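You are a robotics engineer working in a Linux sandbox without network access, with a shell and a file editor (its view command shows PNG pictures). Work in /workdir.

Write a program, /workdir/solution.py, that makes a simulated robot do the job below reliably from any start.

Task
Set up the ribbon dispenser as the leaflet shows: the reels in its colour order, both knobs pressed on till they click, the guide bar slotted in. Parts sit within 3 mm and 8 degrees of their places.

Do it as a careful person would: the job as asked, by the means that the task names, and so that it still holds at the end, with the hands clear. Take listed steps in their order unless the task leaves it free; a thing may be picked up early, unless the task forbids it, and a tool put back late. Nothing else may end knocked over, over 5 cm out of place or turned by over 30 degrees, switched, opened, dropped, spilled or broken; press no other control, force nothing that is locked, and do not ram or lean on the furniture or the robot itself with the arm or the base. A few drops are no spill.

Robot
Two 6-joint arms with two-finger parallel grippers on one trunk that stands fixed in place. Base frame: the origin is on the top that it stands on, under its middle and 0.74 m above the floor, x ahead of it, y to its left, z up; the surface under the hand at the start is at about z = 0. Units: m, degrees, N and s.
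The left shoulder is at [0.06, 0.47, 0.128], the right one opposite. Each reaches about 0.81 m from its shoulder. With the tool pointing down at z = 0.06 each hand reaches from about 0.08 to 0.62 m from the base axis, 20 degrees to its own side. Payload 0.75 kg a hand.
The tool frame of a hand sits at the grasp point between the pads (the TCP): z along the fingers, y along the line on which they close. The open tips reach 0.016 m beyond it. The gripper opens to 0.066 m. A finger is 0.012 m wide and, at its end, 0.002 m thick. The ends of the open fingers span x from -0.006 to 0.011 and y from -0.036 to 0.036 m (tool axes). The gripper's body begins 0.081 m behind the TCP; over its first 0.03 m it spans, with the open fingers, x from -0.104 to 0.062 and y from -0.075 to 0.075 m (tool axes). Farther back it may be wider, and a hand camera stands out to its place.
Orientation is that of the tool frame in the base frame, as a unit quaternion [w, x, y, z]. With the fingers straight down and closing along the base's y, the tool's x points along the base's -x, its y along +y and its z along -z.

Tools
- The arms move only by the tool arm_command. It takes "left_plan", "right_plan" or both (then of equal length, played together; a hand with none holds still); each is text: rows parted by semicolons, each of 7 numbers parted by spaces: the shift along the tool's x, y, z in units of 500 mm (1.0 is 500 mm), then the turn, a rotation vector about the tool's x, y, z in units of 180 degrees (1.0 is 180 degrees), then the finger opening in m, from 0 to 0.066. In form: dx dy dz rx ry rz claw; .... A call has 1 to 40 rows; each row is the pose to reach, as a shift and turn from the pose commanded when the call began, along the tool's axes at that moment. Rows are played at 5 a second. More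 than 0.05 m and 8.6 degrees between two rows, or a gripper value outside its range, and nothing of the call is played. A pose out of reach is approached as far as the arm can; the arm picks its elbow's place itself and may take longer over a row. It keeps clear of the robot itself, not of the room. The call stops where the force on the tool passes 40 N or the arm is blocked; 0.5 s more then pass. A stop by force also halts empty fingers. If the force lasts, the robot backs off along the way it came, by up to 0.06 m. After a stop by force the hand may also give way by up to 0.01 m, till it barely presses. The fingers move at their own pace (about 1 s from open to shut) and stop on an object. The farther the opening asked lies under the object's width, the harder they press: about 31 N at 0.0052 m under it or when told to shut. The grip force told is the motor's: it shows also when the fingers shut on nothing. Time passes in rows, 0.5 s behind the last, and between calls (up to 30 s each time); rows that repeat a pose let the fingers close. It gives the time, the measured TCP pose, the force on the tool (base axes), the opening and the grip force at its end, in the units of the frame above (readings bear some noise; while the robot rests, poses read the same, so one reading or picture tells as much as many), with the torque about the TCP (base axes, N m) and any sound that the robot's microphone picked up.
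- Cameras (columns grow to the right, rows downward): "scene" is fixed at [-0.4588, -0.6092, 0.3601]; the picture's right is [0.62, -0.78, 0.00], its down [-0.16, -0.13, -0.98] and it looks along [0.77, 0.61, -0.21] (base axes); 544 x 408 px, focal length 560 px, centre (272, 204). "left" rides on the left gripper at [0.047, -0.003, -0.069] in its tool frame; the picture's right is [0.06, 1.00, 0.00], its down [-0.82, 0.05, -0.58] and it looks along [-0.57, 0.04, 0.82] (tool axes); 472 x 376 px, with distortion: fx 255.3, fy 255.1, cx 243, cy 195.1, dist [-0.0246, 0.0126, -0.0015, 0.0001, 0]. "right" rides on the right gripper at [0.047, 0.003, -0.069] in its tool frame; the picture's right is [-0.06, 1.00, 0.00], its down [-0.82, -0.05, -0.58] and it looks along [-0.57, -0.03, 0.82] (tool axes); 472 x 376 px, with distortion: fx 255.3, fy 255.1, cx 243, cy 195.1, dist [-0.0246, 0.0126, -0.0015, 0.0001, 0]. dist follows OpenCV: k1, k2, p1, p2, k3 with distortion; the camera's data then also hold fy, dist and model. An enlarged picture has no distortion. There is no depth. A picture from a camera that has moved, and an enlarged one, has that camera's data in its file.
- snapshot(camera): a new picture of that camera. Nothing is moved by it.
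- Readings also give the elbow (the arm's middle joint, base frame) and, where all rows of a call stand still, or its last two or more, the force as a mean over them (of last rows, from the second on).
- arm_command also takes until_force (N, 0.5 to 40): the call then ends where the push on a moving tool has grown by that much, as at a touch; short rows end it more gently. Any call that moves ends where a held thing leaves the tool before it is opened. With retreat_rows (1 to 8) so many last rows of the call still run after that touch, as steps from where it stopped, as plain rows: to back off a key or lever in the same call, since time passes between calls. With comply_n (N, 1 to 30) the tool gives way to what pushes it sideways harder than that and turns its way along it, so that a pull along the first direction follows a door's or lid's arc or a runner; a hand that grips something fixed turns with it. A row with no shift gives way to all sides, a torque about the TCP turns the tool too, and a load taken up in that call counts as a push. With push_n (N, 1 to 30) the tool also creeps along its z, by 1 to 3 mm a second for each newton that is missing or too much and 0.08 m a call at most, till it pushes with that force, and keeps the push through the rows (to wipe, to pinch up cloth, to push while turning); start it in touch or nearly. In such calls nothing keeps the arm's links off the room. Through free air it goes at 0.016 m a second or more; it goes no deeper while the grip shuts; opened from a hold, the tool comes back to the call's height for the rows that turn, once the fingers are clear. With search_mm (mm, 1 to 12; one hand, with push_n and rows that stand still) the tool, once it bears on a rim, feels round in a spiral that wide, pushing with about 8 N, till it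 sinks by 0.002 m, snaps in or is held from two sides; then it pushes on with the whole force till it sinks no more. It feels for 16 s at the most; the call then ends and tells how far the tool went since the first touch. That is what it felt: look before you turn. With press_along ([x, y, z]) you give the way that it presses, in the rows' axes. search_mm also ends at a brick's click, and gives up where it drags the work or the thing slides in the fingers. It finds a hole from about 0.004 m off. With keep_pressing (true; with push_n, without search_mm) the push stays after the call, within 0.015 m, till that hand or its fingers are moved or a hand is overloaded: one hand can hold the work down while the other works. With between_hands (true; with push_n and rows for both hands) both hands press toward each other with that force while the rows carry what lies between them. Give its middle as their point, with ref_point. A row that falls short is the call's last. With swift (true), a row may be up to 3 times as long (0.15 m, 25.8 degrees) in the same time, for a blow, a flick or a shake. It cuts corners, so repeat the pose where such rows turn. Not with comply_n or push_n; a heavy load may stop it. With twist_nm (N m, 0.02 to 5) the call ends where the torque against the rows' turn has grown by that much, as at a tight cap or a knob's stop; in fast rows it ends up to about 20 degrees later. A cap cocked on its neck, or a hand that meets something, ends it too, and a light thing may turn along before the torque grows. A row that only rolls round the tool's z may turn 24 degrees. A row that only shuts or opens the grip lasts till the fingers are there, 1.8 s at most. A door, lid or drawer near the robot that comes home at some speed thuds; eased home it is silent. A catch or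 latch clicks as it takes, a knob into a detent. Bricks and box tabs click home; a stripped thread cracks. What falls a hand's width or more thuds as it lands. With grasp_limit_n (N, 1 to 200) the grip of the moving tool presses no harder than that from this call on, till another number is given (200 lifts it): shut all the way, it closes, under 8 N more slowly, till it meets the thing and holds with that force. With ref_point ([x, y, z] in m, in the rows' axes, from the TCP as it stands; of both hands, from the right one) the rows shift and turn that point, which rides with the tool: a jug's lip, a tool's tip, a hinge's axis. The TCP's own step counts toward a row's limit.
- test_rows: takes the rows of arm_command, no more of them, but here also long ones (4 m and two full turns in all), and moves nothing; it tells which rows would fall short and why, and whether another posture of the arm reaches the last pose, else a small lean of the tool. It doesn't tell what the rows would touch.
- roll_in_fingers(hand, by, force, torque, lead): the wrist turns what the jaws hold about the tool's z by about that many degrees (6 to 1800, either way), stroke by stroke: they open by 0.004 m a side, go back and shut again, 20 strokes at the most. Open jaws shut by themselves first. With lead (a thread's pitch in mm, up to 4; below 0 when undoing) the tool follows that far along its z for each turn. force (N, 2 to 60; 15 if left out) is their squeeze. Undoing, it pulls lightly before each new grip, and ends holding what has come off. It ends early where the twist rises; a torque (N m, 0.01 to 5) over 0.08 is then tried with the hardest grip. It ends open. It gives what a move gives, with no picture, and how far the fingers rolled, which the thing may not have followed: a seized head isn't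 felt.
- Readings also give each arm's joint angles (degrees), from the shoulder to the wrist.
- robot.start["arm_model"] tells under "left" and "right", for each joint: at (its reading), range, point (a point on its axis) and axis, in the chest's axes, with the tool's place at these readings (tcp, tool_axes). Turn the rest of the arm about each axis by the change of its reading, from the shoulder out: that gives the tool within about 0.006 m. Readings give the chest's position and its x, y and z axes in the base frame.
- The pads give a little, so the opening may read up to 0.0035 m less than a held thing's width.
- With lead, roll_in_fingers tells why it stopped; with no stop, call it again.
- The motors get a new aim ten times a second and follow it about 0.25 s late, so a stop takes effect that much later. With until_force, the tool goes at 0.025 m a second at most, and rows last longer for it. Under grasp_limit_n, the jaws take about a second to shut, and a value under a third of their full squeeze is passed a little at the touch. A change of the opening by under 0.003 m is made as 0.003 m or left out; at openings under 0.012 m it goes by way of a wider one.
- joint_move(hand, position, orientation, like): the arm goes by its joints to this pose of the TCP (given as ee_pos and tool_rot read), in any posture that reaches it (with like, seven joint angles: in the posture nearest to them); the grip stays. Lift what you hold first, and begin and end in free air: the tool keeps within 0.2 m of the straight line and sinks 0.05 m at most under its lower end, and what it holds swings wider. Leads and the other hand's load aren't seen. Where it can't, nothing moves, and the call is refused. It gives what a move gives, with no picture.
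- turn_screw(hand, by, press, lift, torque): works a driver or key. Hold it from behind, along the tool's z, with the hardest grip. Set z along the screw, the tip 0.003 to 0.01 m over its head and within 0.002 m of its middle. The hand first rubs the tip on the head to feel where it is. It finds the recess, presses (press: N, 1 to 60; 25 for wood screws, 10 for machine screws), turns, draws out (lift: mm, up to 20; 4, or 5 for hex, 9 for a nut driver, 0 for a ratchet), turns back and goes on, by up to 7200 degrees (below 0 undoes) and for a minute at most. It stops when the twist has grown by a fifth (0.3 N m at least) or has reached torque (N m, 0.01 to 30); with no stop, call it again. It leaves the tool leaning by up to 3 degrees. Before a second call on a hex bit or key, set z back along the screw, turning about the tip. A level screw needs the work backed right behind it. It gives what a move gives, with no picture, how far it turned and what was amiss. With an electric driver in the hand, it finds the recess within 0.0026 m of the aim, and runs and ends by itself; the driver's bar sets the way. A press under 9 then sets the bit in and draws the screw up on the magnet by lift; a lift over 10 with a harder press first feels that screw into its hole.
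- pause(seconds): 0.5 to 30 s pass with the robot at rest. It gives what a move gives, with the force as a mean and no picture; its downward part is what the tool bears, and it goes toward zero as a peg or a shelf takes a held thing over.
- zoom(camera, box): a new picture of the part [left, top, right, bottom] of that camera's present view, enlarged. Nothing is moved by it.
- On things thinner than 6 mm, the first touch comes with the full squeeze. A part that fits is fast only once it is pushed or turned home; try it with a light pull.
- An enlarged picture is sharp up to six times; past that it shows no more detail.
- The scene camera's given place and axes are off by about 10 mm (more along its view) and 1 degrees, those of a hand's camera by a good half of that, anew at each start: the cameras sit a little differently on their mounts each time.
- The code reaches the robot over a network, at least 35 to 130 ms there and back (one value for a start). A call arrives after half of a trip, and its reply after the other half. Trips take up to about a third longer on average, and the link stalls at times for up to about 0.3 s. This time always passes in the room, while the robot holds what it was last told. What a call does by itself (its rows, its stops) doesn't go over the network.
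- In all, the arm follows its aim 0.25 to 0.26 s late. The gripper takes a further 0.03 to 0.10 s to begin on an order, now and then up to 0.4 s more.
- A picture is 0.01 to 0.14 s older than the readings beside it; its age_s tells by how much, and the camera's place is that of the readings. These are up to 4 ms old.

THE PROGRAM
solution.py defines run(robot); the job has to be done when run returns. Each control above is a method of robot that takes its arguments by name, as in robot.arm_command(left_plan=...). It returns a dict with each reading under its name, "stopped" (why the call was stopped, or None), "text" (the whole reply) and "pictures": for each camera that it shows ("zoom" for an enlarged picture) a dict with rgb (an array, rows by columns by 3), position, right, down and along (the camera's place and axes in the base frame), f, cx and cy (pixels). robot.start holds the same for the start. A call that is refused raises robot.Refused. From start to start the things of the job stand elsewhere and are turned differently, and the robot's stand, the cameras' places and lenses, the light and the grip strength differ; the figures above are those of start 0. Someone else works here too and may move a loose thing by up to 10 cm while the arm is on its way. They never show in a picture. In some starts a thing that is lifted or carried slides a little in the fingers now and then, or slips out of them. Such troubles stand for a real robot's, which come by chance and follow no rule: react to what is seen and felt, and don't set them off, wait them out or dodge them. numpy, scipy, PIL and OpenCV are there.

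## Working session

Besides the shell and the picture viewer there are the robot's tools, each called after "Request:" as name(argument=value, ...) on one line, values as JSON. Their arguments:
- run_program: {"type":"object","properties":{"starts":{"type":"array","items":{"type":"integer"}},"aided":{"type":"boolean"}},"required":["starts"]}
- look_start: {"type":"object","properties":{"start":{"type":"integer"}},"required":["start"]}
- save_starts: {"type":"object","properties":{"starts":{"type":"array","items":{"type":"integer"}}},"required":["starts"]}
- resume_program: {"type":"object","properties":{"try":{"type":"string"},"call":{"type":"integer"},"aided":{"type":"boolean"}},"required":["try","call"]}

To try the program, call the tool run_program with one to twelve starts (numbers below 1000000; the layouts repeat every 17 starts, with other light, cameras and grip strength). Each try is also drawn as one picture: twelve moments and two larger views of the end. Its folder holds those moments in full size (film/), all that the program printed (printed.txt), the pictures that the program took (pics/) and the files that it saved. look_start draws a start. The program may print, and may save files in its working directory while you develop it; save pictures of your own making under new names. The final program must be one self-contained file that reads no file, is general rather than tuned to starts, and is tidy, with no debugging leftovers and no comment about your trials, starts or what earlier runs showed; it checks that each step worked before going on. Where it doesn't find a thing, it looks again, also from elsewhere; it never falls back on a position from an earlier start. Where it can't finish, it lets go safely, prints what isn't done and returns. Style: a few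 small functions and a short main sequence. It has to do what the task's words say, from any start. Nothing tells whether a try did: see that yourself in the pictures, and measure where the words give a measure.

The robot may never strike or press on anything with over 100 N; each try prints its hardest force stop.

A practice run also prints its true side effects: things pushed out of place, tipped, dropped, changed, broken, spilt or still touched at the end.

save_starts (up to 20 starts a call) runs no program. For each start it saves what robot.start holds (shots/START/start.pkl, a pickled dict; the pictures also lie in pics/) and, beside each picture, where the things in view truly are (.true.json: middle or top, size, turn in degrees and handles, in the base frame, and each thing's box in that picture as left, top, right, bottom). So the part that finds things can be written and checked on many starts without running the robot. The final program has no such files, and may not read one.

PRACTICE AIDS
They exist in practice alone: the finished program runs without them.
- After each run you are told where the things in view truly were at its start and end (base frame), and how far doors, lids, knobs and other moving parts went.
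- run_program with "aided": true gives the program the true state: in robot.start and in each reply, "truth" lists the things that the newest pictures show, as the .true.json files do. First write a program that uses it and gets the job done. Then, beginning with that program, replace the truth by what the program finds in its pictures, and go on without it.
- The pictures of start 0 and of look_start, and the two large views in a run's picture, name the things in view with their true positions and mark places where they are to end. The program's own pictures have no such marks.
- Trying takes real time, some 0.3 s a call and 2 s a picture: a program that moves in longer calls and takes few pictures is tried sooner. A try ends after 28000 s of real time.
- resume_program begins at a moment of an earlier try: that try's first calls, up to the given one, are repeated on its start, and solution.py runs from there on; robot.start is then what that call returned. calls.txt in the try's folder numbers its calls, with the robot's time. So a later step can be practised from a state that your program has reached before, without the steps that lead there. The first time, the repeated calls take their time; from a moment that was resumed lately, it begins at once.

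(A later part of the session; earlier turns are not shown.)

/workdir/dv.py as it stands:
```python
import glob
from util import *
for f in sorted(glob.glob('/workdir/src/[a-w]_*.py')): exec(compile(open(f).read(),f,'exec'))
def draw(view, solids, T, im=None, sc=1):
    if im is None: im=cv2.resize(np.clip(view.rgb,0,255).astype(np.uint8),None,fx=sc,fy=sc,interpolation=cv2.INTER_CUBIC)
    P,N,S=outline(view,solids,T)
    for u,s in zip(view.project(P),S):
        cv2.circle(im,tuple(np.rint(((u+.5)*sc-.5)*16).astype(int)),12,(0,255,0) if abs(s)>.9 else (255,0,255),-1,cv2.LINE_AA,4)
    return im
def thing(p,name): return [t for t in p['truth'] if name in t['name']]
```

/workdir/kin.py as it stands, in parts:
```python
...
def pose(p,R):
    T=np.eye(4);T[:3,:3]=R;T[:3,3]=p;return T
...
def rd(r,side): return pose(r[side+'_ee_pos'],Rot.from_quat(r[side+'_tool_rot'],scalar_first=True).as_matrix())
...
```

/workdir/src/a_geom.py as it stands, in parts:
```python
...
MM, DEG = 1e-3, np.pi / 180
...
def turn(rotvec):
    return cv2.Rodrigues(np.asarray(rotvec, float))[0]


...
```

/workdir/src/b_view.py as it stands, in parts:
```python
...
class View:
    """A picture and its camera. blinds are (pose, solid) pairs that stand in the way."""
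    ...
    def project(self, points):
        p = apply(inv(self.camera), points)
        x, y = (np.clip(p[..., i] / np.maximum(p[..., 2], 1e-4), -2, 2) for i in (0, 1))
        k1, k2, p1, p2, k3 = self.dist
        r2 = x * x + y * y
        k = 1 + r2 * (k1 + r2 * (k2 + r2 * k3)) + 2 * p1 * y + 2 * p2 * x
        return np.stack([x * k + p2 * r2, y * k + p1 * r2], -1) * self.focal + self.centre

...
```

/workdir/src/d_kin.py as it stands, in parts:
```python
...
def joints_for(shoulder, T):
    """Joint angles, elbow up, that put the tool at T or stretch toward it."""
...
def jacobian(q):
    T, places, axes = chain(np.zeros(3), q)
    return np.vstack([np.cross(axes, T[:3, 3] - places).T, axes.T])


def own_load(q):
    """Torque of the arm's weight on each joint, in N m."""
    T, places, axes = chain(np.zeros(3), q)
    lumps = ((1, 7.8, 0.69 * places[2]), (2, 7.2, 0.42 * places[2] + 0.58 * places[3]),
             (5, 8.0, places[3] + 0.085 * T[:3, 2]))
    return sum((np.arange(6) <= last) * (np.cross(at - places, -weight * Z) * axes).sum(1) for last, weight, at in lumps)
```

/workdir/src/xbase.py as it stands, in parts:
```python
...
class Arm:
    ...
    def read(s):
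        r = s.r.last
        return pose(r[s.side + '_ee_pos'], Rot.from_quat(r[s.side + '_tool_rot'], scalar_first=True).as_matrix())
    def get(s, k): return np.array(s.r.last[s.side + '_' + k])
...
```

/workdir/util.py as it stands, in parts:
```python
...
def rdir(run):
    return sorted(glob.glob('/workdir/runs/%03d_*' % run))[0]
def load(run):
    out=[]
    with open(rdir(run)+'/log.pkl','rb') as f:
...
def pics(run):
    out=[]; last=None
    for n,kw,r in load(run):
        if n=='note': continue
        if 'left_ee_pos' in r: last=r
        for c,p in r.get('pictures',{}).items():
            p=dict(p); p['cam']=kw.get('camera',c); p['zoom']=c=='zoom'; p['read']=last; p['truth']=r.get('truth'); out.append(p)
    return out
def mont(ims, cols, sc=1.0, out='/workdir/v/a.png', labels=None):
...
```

View /workdir/start0/pics/000_scene.png

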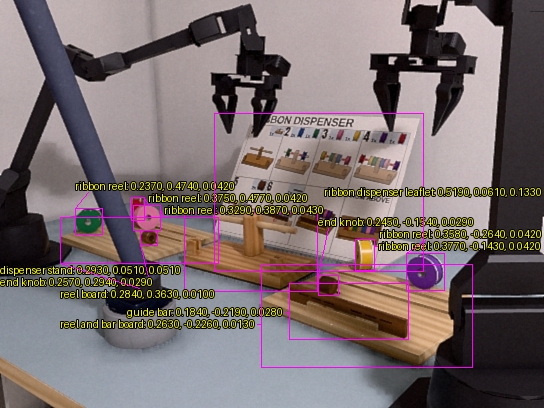

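View /workdir/start0/pics/000_left.png

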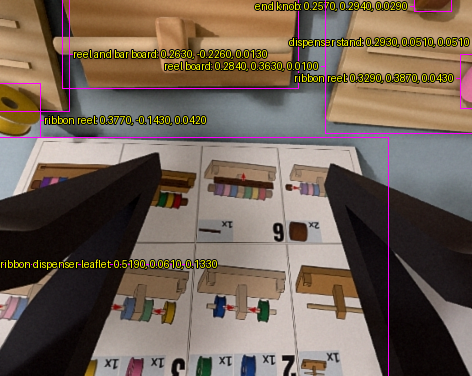

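```bash
cd /workdir && cat t2.py kin.py shapefit.py; ls runs/007_start1 runs/007_start1/pics | head -70; cat shots/0/pics/000_scene.true.json | head -80
```

```text
from shapefit import *
from kin import rd
def fingers(w,a0,a1,y0,t0,b0,b1,y1,t1):
    return [Solid(np.array([(x,s*(w/2+y),16) for x in(a0,a1) for y in(y0,t0)]+[(x,s*(w/2+y),-22) for x in(b0,b1) for y in(y1,t1)])*MM) for s in(-1,1)]
def dark(v):
    return 1-ramp(v.rgb.max(2),45,110)
par=dict(a0=-2.,a1=8.,y0=0.3,t0=1.2,b0=-14.6,b1=20.6,y1=3.6,t1=14.)
def mk(p,r,side):
    v=View(p); mount=inv(rd(r,side))@v.camera
    v=View(p,mount,[(pose(),box((-30,30),(-80,80),(-40,-19.5)))]); 
    v.blinds=[]; sh=v.shows; v.shows=lambda P,border=3: sh(P,border)&(P[:,2]>-0.013)
    return v,dark(v),dict(w=round(r[side+'_gripper_width']*1000))
if __name__=='__main__':
    items=[]
    for s in range(17):
        d=pickle.load(open(f'shots/{s}/start.pkl','rb'))
        for side in('left','right'):
            items.append(dict(views=[mk(d['pictures'][side],d,side)],T=pose(),T0=pose(),spread=spread(4,0.5)))
            if s<3: print(items[-1]['views'][0][0].camera[:3].ravel(), d['pictures'][side]['cx'])
    P=pics(4); items[0]['views']+=[mk(P[i],P[i]['read'],'left') for i in range(66,71)]
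    for k in range(12):
        if k in(0,4,7):
            for it in items:
                v,t,kw=it['views'][0]; it['T'],q=fit(v,fingers(**par,**kw),t,pose(),it['spread'])
        r=shape_step(items,fingers,par,["a1","y0","t0","b0","y1","t1"],1.0,6 if k<4 else 3,3 if k<4 else 1); print(r.mean(),{k:round(float(v),2) for k,v in par.items()})
    G=np.array([gap(pose(),it['T'])/U6 for it in items]); print(np.c_[G,r].round(1)[:12]); print(G.mean(0),G.std(0),r.min())
    mont([draw(it['views'][0][0],fingers(**par,w=66),it['T'],sc=1.3)[130:] for it in items[:6]],3)
import numpy as np
from scipy.spatial.transform import Rotation as Rot
def pose(p,R):
    T=np.eye(4);T[:3,:3]=R;T[:3,3]=p;return T
IDX=[0,1,3,4,5,6]
class Kin:
    def __init__(s,start,side):
        m=start['arm_model'][side]
        s.q0=np.radians(np.array(m['at'])[IDX]); s.pt=np.array(m['point'])[IDX]+start['chest position']
        s.ax=np.array(m['axis'])[IDX]; s.ax/=np.linalg.norm(s.ax,axis=1)[:,None]
        s.T0=pose(np.array(m['tcp'])+start['chest position'],Rot.from_matrix(np.array(m['tool_axes']).T).as_matrix())
    def fk(s,q):
        T=np.eye(4);P=[];A=[]
        for i in range(6):
            P.append(T[:3,:3]@s.pt[i]+T[:3,3]);A.append(T[:3,:3]@s.ax[i])
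            R=Rot.from_rotvec(s.ax[i]*(q[i]-s.q0[i])).as_matrix()
            T=T@pose(s.pt[i]-R@s.pt[i],R)
        T=T@s.T0;P=np.array(P);A=np.array(A)
        return T,np.vstack([np.cross(A,T[:3,3]-P).T,A.T]),P
    def ik(s,T,q):
        q=q.copy()
        for _ in range(20):
            F,J,_=s.fk(q); e=np.r_[T[:3,3]-F[:3,3],Rot.from_matrix(T[:3,:3]@F[:3,:3].T).as_rotvec()]
            q+=np.linalg.solve(J,e)
            if abs(e).max()<1e-7:break
        return q
def rd(r,side): return pose(r[side+'_ee_pos'],Rot.from_quat(r[side+'_tool_rot'],scalar_first=True).as_matrix())
def rq(r,side): return np.radians(np.array(r[side+'_joint angles'])[IDX])
from dv import *
from scipy.spatial import cKDTree
def measure(v,S,tone,T,reach=3):
    P,N,St=outline(v,S,T,700); U=v.project(P); miss,b=nearest_edges(*edge_strengths(v,tone,U,N,St,reach),reach*.7); return P,U,N,miss,b
def shape_step(items,model,par,free,sig,reach=3,rob=1.0):
    """items: list of dict(views=[(view,tone,kw)],T,T0,spread)"""
    n=len(free); H=np.eye(n)/sig**2; g=np.zeros(n); keep=[]; res=[]; cache={}
    def M(kw,k=None):
        key=(str(kw),k)
        if key not in cache: cache[key]=model(**{**par,**({k:par[k]+0.1} if k else {})},**kw)
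        return cache[key]
    for it in items:
        Js=[];Jp=[];ms=[];ws=[];T=it['T'];sp=it['spread']
        for v,tone,kw in it['views']:
            k=v.focal[0]/np.linalg.norm(v.eye-T[:3,3])/2000; k=float(np.clip(k,1,3))
            P,U,N,miss,b=measure(v,M(kw),tone,T,int(reach*k))
            mv=sp.T[:,None,:3]+np.cross(sp.T[:,None,3:],P-T[:3,3]); Jp.append(((v.project(P+.01*mv)-U)*N).sum(2).T/.01/k)
            J=[]
            for f in free:
                P2,N2,_=outline(v,M(kw,f),T,5000); j=cKDTree(np.c_[P2,np.abs(N2)*.003]).query(np.c_[P,np.abs(N)*.003])[1]
                d=((v.project(P2[j])-U)*N2[j]).sum(1)*np.sign((N2[j]*N).sum(1))/0.1; d[np.abs(d)>1.5*v.focal[0]/np.linalg.norm(P-v.eye,axis=1)*2e-3]=0; J.append(d/k)
            Js.append(np.array(J).T); ms.append(miss/k); ws.append(b/(1+(miss/k/rob)**2)**2)
        Js,Jp,m,w=np.vstack(Js),np.vstack(Jp),np.concatenate(ms),np.concatenate(ws)
        s=np.linalg.lstsq(sp,gap(it['T0'],T),rcond=None)[0]
        A=np.linalg.inv(Jp.T*w@Jp+np.eye(len(s))); B=Js.T*w@Jp; gp=Jp.T@(w*m)-s
        H+=Js.T*w@Js-B@A@B.T; g+=Js.T@(w*m)-B@A@gp; keep.append((A,B,gp)); res.append(w.mean())
    d=np.linalg.solve(H,g)
    for it,(A,B,gp) in zip(items,keep): it['T']=nudged(it['T'],it['spread']@(A@(gp-B.T@d)))
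    for f,x in zip(free,d): par[f]+=x
    return np.array(res)
U6=np.r_[[MM]*3,[DEG]*3]
runs/007_start1:
calls.txt
film
film.png
log.pkl
pics
printed.txt
solution.py

runs/007_start1/pics:
000_left.json
000_left.png
000_right.json
000_right.png
000_scene.json
000_scene.png
006_scene.json
006_scene.png
008_left.json
008_left.png
010_left.json
010_left.png
012_left.json
012_left.png
015_left.json
015_left.png
017_left.json
017_left.png
019_left.json
019_left.png
022_left.json
022_left.png
026_left.json
026_left.png
030_left.json
030_left.png
032_left.json
032_left.png
035_left.json
035_left.png
037_left.json
037_left.png
040_left.json
040_left.png
044_left.json
044_left.png
051_left.json
051_left.png
055_left.json
055_left.png
058_left.json
058_left.png
064_left.json
064_left.png
070_right.json
070_right.png
072_right.json
072_right.png
075_right.json
075_right.png
077_right.json
077_right.png
079_right.json
079_right.png
082_right.json
082_right.png
084_right.json
084_right.png
088_right.json
088_right.png
{"time_s": 0.0, "things": [{"name": "dispenser stand", "centre": [0.293, 0.051, 0.051], "size": [0.224, 0.116, 0.102], "yaw": -88.0, "tilt": 0, "foot_top_z": [0.0, 0.102], "box": [184, 212, 317, 291]}, {"name": "ribbon reel", "centre": [0.375, 0.477, 0.042], "size": [0.022, 0.054, 0.054], "yaw": 132.0, "tilt": 0, "foot_top_z": [0.015, 0.069], "box": [131, 197, 144, 220]}, {"name": "ribbon reel", "centre": [0.377, -0.143, 0.042], "size": [0.022, 0.054, 0.054], "yaw": -49.0, "tilt": 0, "foot_top_z": [0.015, 0.069], "box": [355, 239, 374, 270]}, {"name": "ribbon reel", "centre": [0.237, 0.474, 0.042], "size": [0.022, 0.054, 0.054], "yaw": -138.0, "tilt": 0, "foot_top_z": [0.015, 0.069], "box": [75, 208, 102, 234]}, {"name": "ribbon reel", "centre": [0.3, -0.414, 0.011], "size":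 [0.022, 0.054, 0.054], "yaw": 129.0, "tilt": 90, "foot_top_z": [0.0, 0.022]}, {"name": "ribbon reel", "centre": [0.329, 0.387, 0.043], "size": [0.022, 0.054, 0.054], "yaw": -107.0, "tilt": 5, "foot_top_z": [0.014, 0.072], "box": [133, 205, 160, 230]}, {"name": "ribbon reel", "centre": [0.358, -0.264, 0.042], "size": [0.022, 0.054, 0.054], "yaw": 176.0, "tilt": 0, "foot_top_z": [0.015, 0.069], "box": [406, 253, 444, 290]}, {"name": "guide bar", "centre": [0.184, -0.219, 0.028], "size": [0.2, 0.006, 0.026], "yaw": -95.0, "tilt": 0, "foot_top_z": [0.015, 0.041], "box": [289, 283, 408, 339]}, {"name": "end knob", "centre": [0.257, 0.294, 0.029], "size": [0.028, 0.028, 0.023], "yaw": -2.0, "tilt": 90, "foot_top_z": [0.015, 0.043], "box": [140, 230, 157, 245]}, {"name": "end knob", "centre": [0.245, -0.154, 0.029], "size": [0.028, 0.028, 0.023], "yaw": 175.0, "tilt": 90, "foot_top_z": [0.015, 0.044], "box": [318, 275, 338, 295]}, {"name": "ribbon dispenser leaflet", "centre": [0.519, 0.061, 0.133], "size": [0.42, 0.193, 0.265], "yaw": -91.0, "tilt": 0, "foot_top_z": [0.0, 0.265], "box": [214, 113, 423, 271]}, {"name": "reel and bar board", "centre": [0.263, -0.226, 0.013], "size": [0.27, 0.22, 0.025], "yaw": -95.0, "tilt": 0, "foot_top_z": [0.0, 0.025], "box": [261, 264, 472, 367]}, {"name": "reel board", "centre": [0.284, 0.363, 0.01], "size": [0.27, 0.22, 0.02], "yaw": -93.0, "tilt": 0, "foot_top_z": [0.0, 0.02], "box": [60, 217, 218, 263]}]}
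```

```bash
cd /workdir && python - <<'E'
import re
s=open('util.py').read()
s=s.replace("""    return sorted(glob.glob('/workdir/runs/%03d_*' % run))[0]
def load(run):
""","""    if isinstance(run,tuple): return '/workdir/runs/%03d_start%d' % run
    return sorted(glob.glob('/workdir/runs/%03d_*' % run))[0]
import functools
@functools.lru_cache(6)
def load(run):
""")
s=s.replace("""    out=[]; last=None
    for n,kw,r in load(run):
        if n=='note': continue
""","""    out=[]; last=None; tag=None
    for n,kw,r in load(run):
        if n=='note':
            if kw=='tag': tag=r
            continue
""").replace("p['truth']=r.get('truth');","p['truth']=r.get('truth'); p['tag']=tag;")
open('util.py','w').write(s)
E
for i in 1 2 3 4; do echo == $i; cat runs/007_start$i/printed.txt; done
python - <<'E'
from dv import *
from kin import rd,rq
for s in (1,2,3,4):
    L=load((7,s))
    for i,(n,kw,r) in enumerate(L):
        if n!='note' and r.get('stopped'):
            print(s,i,r['text'])
            prev=[x for x in L[:i] if x[0]=='note' and x[1]=='cmd'][-1][2]
            sh=np.array([0.06,0.47 if prev[0]=='left' else -0.47,0.128])
            for row in kw[prev[0]+'_plan'].split(';'):
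                v=np.array(row.split(),float); T=prev[1]@pose(v[:3]*.5,turn(v[3:6]*np.pi)); print((joints_for(sh,T)/DEG).round(0),T[:3,3])
E
```

```text
== 1
STOP stopped in row 20 (left hand): the arm was blocked (upper arm on something outside); the commanded pose is now the measured one
== 2
== 3
== 4
1 84 time_s: 68.7
left_ee_pos: [0.1761, 0.4076, 0.1674]
left_tool_rot: [0.106, -0.133, 0.985, -0.042]
left_force: [2.5, 1.5, -1.6]
left_moment: [0.07, 0.06, -0.14]
left_gripper_width: 0.0661
left_gripper_force: 0.1
left_joint angles: [35.5, -54.8, 0.0, 142.5, -4.8, 80.2, 51.1]
left_elbow: [-0.1122, 0.5921, 0.3489]
right_ee_pos: [0.2508, -0.5005, 0.318]
right_tool_rot: [-0.004, -0.705, 0.71, 0.005]
right_force: [0.1, 0.2, 0.2]
right_moment: [-0.02, 0.01, -0.01]
right_gripper_width: 0.0661
right_gripper_force: 0.1
right_joint angles: [-9.1, -28.0, 0.0, 99.2, -0.1, 109.5, -98.8]
right_elbow: [-0.027, -0.4562, 0.4209]
left joints allow a turn about the tool's z of: [220.0, -120.0]
the left upper arm leant on something, up to 27 N
chest position: [0.0, -0.0001, 0.128]
chest axes: [[1.0, 0.0, 0.0], [0.0, 1.0, 0.0], [0.0, 0.0, 1.0]]
stops so far: 1
stopped in row 20 (left hand): the arm was blocked (upper arm on something outside); the commanded pose is now the measured one
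[  22.  -14.   28.  -37.   80. -107.] [0.3579 0.4619 0.1991]
[  19.  -16.   30.  -35.   80. -103.] [0.3442 0.4501 0.1983]
[ 16. -19.  31. -32.  80. -99.] [0.3305 0.4384 0.1974]
[ 12. -21.  33. -30.  80. -96.] [0.3168 0.4266 0.1965]
[  8. -24.  34. -27.  80. -93.] [0.3031 0.4149 0.1957]
[  3. -26.  35. -24.  79. -91.] [0.2894 0.4031 0.1948]
[  1. -29.  37. -22.  80. -87.] [0.277  0.4007 0.1929]
[ -2. -31.  38. -20.  80. -83.] [0.2647 0.3984 0.191 ]
[ -5. -33.  39. -17.  80. -79.] [0.2523 0.396  0.1891]
[ -8. -36.  41. -15.  80. -76.] [0.2399 0.3937 0.1872]
[-12. -39.  42. -12.  80. -73.] [0.2276 0.3913 0.1854]
[-17. -41.  44.  -9.  80. -71.] [0.2152 0.389  0.1835]
[-20. -43.  45.  -7.  80. -67.] [0.2083 0.392  0.1812]
[-22. -46.  47.  -4.  80. -63.] [0.2014 0.395  0.1788]
[-26. -48.  48.  -2.  80. -59.] [0.1945 0.398  0.1765]
[-29. -51.  50.   0.  80. -55.] [0.1876 0.401  0.1742]
[-33. -53.  51.   3.  80. -53.] [0.1806 0.404  0.1719]
[-38. -56.  53.   6.  80. -50.] [0.1737 0.407  0.1696]
[-41. -58.  54.   8.  80. -47.] [0.1729 0.4103 0.1674]
[-44. -60.  55.  11.  80. -43.] [0.1721 0.4137 0.1652]
```

View /workdir/runs/007_start1/film.png

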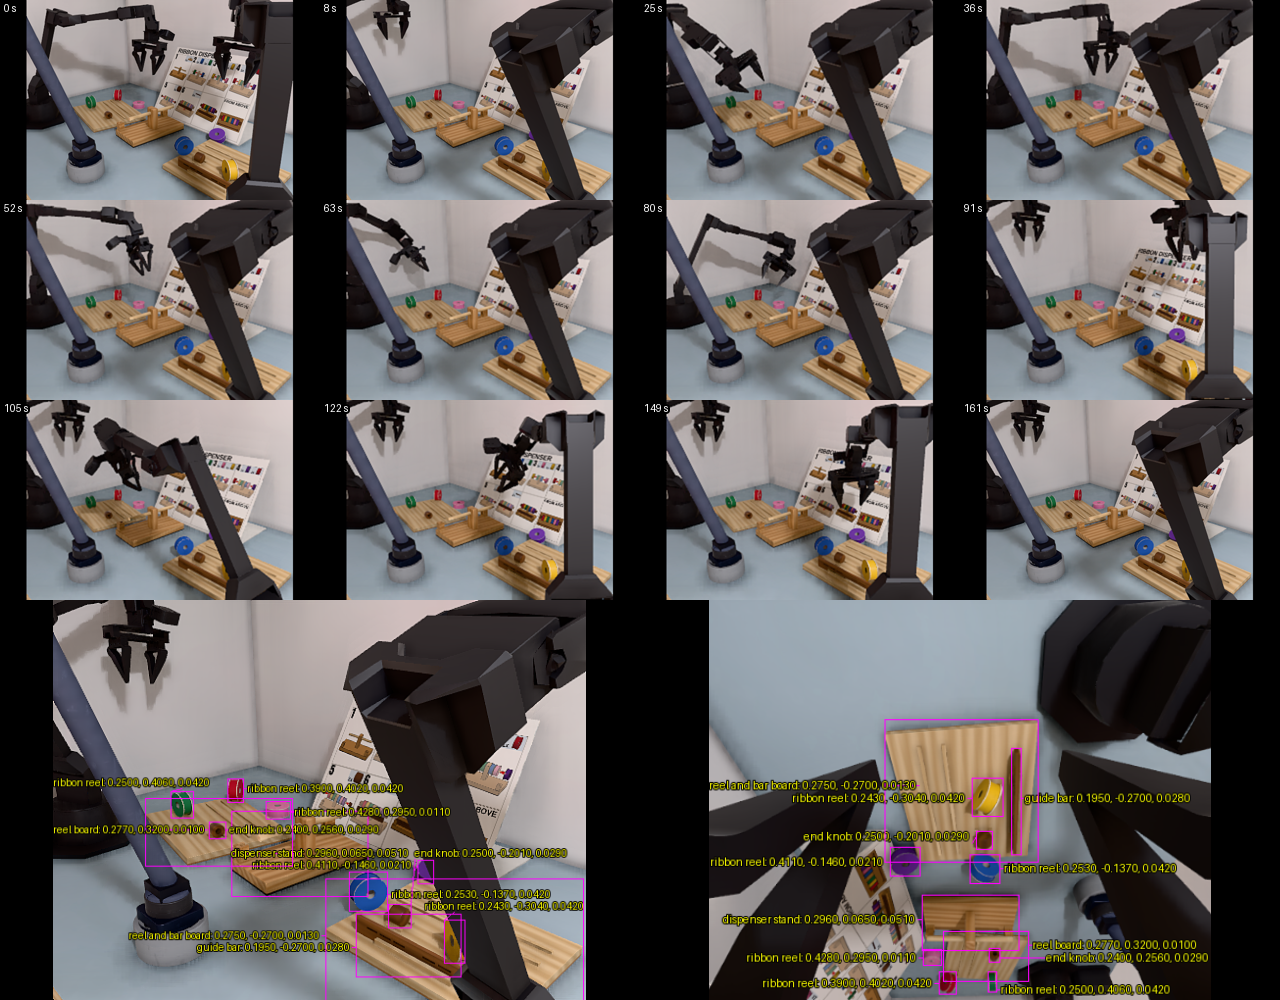

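```bash
cd /workdir && python - <<'E'
from dv import *
ims=[]
for s in range(17):
    d=pickle.load(open(f'shots/{s}/start.pkl','rb')); ims.append(d['pictures']['scene']['rgb'])
mont(ims,5,0.68)
E
```

```text
(no output)
```

View /workdir/v/a.png

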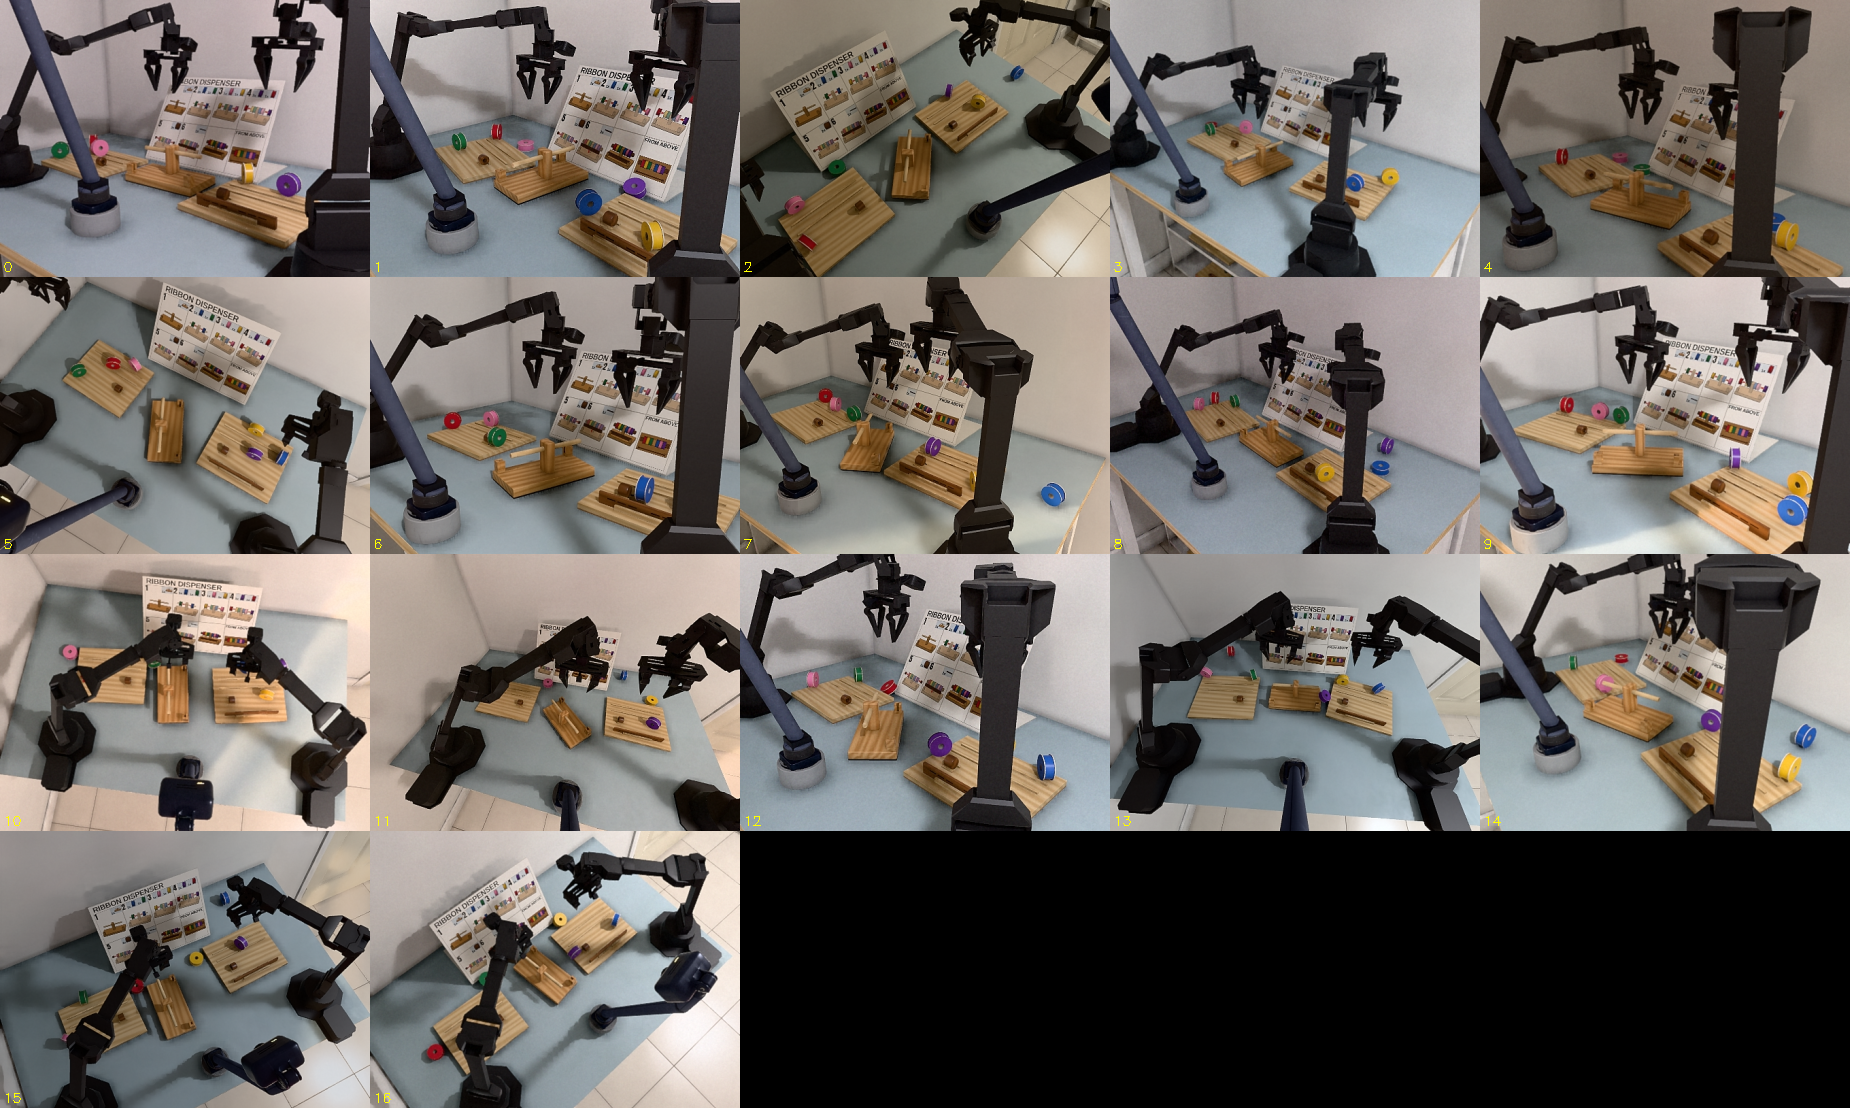

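```bash
cd /workdir && python - <<'E'
from dv import *
ims=[]
for s in range(17):
    d=pickle.load(open(f'shots/{s}/start.pkl','rb')); v=View(d['pictures']['scene'])
    xs=np.arange(1.0,-0.4,-0.004); ys=np.arange(0.95,-0.95,-0.004)
    P=np.stack(np.broadcast_arrays(xs[:,None],ys[None],0),-1)
    im=cv2.remap(d['pictures']['scene']['rgb'],v.project(P).astype(np.float32),None,cv2.INTER_LINEAR)
    for y in (0.6,0.7,-0.6,-0.7): c=int((0.95-y)/0.004); im[::4,c]=(255,0,0)
    for x in (0.6,0.7,0.8): c=int((1-x)/0.004); im[c,::4]=(255,0,0)
    ims.append(im)
mont([ims[i] for i in (0,1,2,3,4,5,6,7,8,9,10,11,12,13,15,16)],4,0.9,labels=(0,1,2,3,4,5,6,7,8,9,10,11,12,13,15,16))
E
```

```text
(no output)
```

View /workdir/v/a.png

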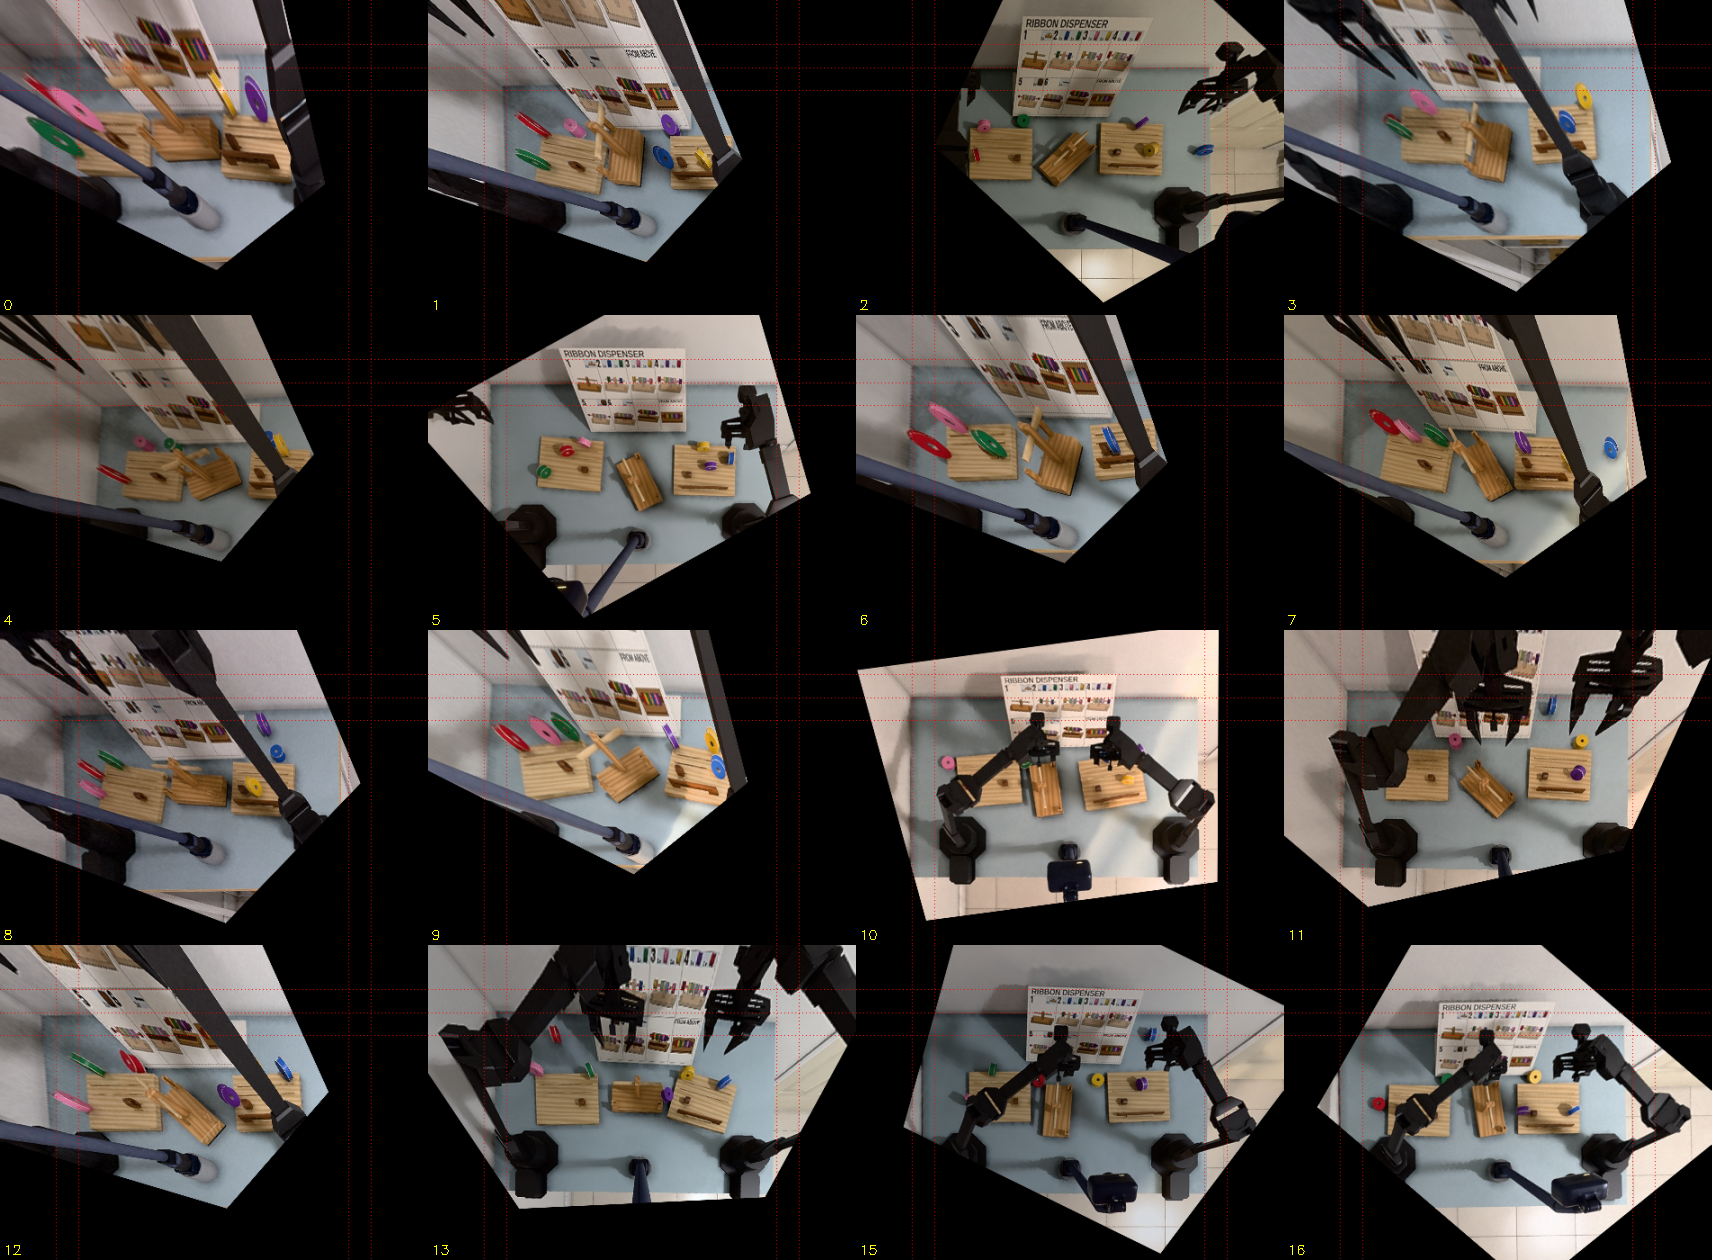

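```bash
cd /workdir && cat > t6.py <<'E'
from dv import *
from kin import rd
def moves(run):
    L=load(run); cmd={}; last=L[0][2]; out=[]
    for i,(n,kw,r) in enumerate(L):
        if n=='note':
            if kw=='cmd': cmd[r[0]]=r[1]
            continue
        if r.get('stopped'): break
        if n=='arm_command':
            for side in('left','right'):
                if side+'_plan' in kw and side in cmd:
                    sh=np.array([0.06,0.47 if side=='left' else -0.47,0.128]); Q=[joints_for(sh,cmd[side])]
                    for row in kw[side+'_plan'].split(';'):
                        v=np.array(row.split(),float); Q.append(joints_for(sh,cmd[side]@pose(v[:3]*.5,turn(v[3:6]*np.pi))))
                    q=joints_for(sh,rd(r,side))
                    out.append(dict(side=side,Q=np.array(Q),q=q,q0=joints_for(sh,rd(last,side)),W=np.r_[r[side+'_force'],r[side+'_moment']],t=r['time_s']-last['time_s']))
        if 'left_ee_pos' in r: last=r
    return out
if __name__=='__main__':
  for run in (4,(7,2),(7,3),(7,4)):
    M=moves(run)
    for side in('left','right'):
        m=[x for x in M if x['side']==side]
        if len(m)<10: continue
        e=np.array([x['Q'][-1]-x['q'] for x in m])/DEG; g=np.array([own_load(x['q']) for x in m]); v=np.array([x['Q'][-1]-x['Q'][-2] for x in m])/DEG
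        tau=np.array([jacobian(x['q']).T@x['W'] for x in m])
        print(run,side,len(m))
        for j in range(6):
            k=np.abs(v[:,j])>0.8; s=np.sign(v[k,j]); A=np.c_[np.ones(k.sum()),g[k,j],s,s*np.abs(g[k,j])]
            c=np.linalg.solve(A.T@A+1e-3*np.eye(4),A.T@e[k,j]); 
            B=np.c_[e[:,j]*DEG,g[:,j],np.ones(len(e))]; c2=np.linalg.lstsq(B,tau[:,j],rcond=1e-6)[0]
            print('  j',j,k.sum(),c.round(3),'res',(e[k,j]-A@c).std().round(3),' | K',c2.round(2),(tau[:,j]-B@c2).std().round(2),tau[:,j].std().round(2))
E
python t6.py
```

```text
4 left 80
  j 0 14 [-0.015  0.     0.258  0.   ] res 0.141  | K [17.56  0.    0.04] 0.75 0.75
  j 1 20 [-0.458 -0.087  0.147  0.095] res 0.179  | K [40.04  0.07  0.48] 0.79 0.92
  j 2 21 [-2.313  0.489  4.094 -0.936] res 0.439  | K [-226.59   -0.48   -0.18] 1.54 3.02
  j 3 13 [0.007 0.729 0.267 1.063] res 0.122  | K [-26.43  -0.41   0.05] 0.22 0.23
  j 4 19 [ 0.009 -0.786  0.383 -0.952] res 0.273  | K [294.63  -3.08  -0.46] 1.82 2.33
  j 5 22 [-0.011 -0.     0.482  0.   ] res 0.179  | K [-12.21   0.    -0.01] 0.05 0.08
(7, 2) left 34
  j 0 22 [-0.026  0.     0.269  0.   ] res 0.129  | K [-68.21   0.    -0.1 ] 0.51 0.61
  j 1 20 [-0.243 -0.092  0.096  0.073] res 0.144  | K [63.62  0.08  1.17] 0.74 1.0
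  j 2 25 [-0.041 -0.196  0.713 -0.015] res 0.267  | K [-190.43   -0.53   -0.29] 2.04 3.01
  j 3 12 [-0.023 -0.612  0.177  0.725] res 0.186  | K [ 6.99  0.72 -0.03] 0.2 0.21
  j 4 22 [ 0.023 -0.092  0.373 -0.337] res 0.25  | K [ 4.4   0.64 -0.03] 2.31 2.31
  j 5 29 [-0.078 -0.     0.41   0.   ] res 0.161  | K [-11.04   0.    -0.01] 0.05 0.1
(7, 2) right 37
  j 0 20 [-0.049  0.     0.384  0.   ] res 0.235  | K [-26.5    0.    -0.16] 0.63 0.66
  j 1 23 [-0.069 -0.139  0.288  0.052] res 0.156  | K [30.07  0.01  0.91] 0.67 0.74
  j 2 22 [-1.111  0.18   0.868 -0.107] res 0.218  | K [-267.61    0.15   -3.03] 1.73 2.78
  j 3 17 [ 0.015 -0.763  0.208  0.309] res 0.137  | K [-22.64   0.16   0.02] 0.3 0.34
  j 4 25 [-0.112 -0.506  0.237 -0.428] res 0.195  | K [-84.81  -4.2   -0.15] 1.91 1.97
  j 5 35 [ 0.003 -0.     0.387 -0.   ] res 0.222  | K [-9.73  0.    0.01] 0.04 0.09
(7, 3) left 29
  j 0 20 [0.073 0.    0.208 0.   ] res 0.189  | K [ 6.99  0.   -0.07] 0.47 0.47
  j 1 18 [ 0.146 -0.15   0.647 -0.004] res 0.293  | K [21.86  0.11  0.15] 0.9 0.95
  j 2 19 [-4.197  0.979 -0.476  0.37 ] res 0.376  | K [-160.6     2.7   -11.39] 1.54 2.76
  j 3 20 [ 0.012 -0.644  0.224  0.02 ] res 0.116  | K [25.59  0.3   0.02] 0.19 0.22
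  j 4 19 [0.076 1.03  0.089 3.237] res 0.258  | K [145.12   0.46   0.02] 1.54 1.77
  j 5 25 [ 0.011 -0.     0.384 -0.   ] res 0.207  | K [-9.2  0.  -0. ] 0.07 0.1
(7, 3) right 27
  j 0 21 [-0.033  0.     0.31   0.   ] res 0.221  | K [12.58  0.   -0.02] 0.62 0.63
  j 1 16 [-0.175 -0.11   0.156  0.043] res 0.197  | K [39.84  0.16  0.38] 0.72 0.82
  j 2 17 [ 3.395 -1.091 -1.28   0.479] res 0.482  | K [-149.32   -4.74   15.84] 2.02 2.78
  j 3 21 [-0.02  -0.844  0.176  0.911] res 0.116  | K [-10.42  -0.51   0.05] 0.23 0.24
  j 4 23 [-0.233  1.002  0.369  0.047] res 0.332  | K [-64.18  -4.41  -0.27] 1.78 1.89
  j 5 25 [ 0.053  0.     0.414 -0.   ] res 0.249  | K [-7.03  0.    0.  ] 0.05 0.08
(7, 4) left 32
  j 0 22 [-0.008  0.     0.17   0.   ] res 0.181  | K [-16.37   0.    -0.01] 0.46 0.46
  j 1 16 [-0.144 -0.138 -0.185  0.151] res 0.169  | K [25.99  0.19 -0.16] 0.9 0.98
  j 2 17 [-0.381 -0.068 -0.491  0.31 ] res 0.209  | K [-230.27   -0.86    0.9 ] 1.45 2.75
  j 3 20 [ 0.002 -0.724  0.215  0.18 ] res 0.128  | K [20.87  0.83 -0.03] 0.22 0.24
  j 4 19 [0.106 0.133 0.15  0.756] res 0.181  | K [103.63   4.39   0.3 ] 1.82 1.87
  j 5 29 [-0.061 -0.     0.381 -0.   ] res 0.193  | K [-12.23   0.    -0.01] 0.05 0.1
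(7, 4) right 33
  j 0 22 [-0.114  0.     0.116  0.   ] res 0.703  | K [3.75 0.   0.08] 0.66 0.66
  j 1 20 [-0.372 -0.08   0.358  0.055] res 0.208  | K [22.19  0.12  0.2 ] 0.73 0.81
  j 2 24 [-2.741  0.582  1.742 -0.29 ] res 0.321  | K [-186.91    2.38  -10.72] 1.44 2.62
  j 3 21 [0.118 0.249 0.274 1.288] res 0.501  | K [-9.85  0.29  0.08] 0.19 0.23
  j 4 25 [ 0.192 -1.363 -0.036  1.185] res 0.178  | K [130.91   2.47   0.02] 1.65 1.74
  j 5 30 [-0.116 -0.     0.22   0.   ] res 0.787  | K [-3.46  0.    0.02] 0.11 0.12
```

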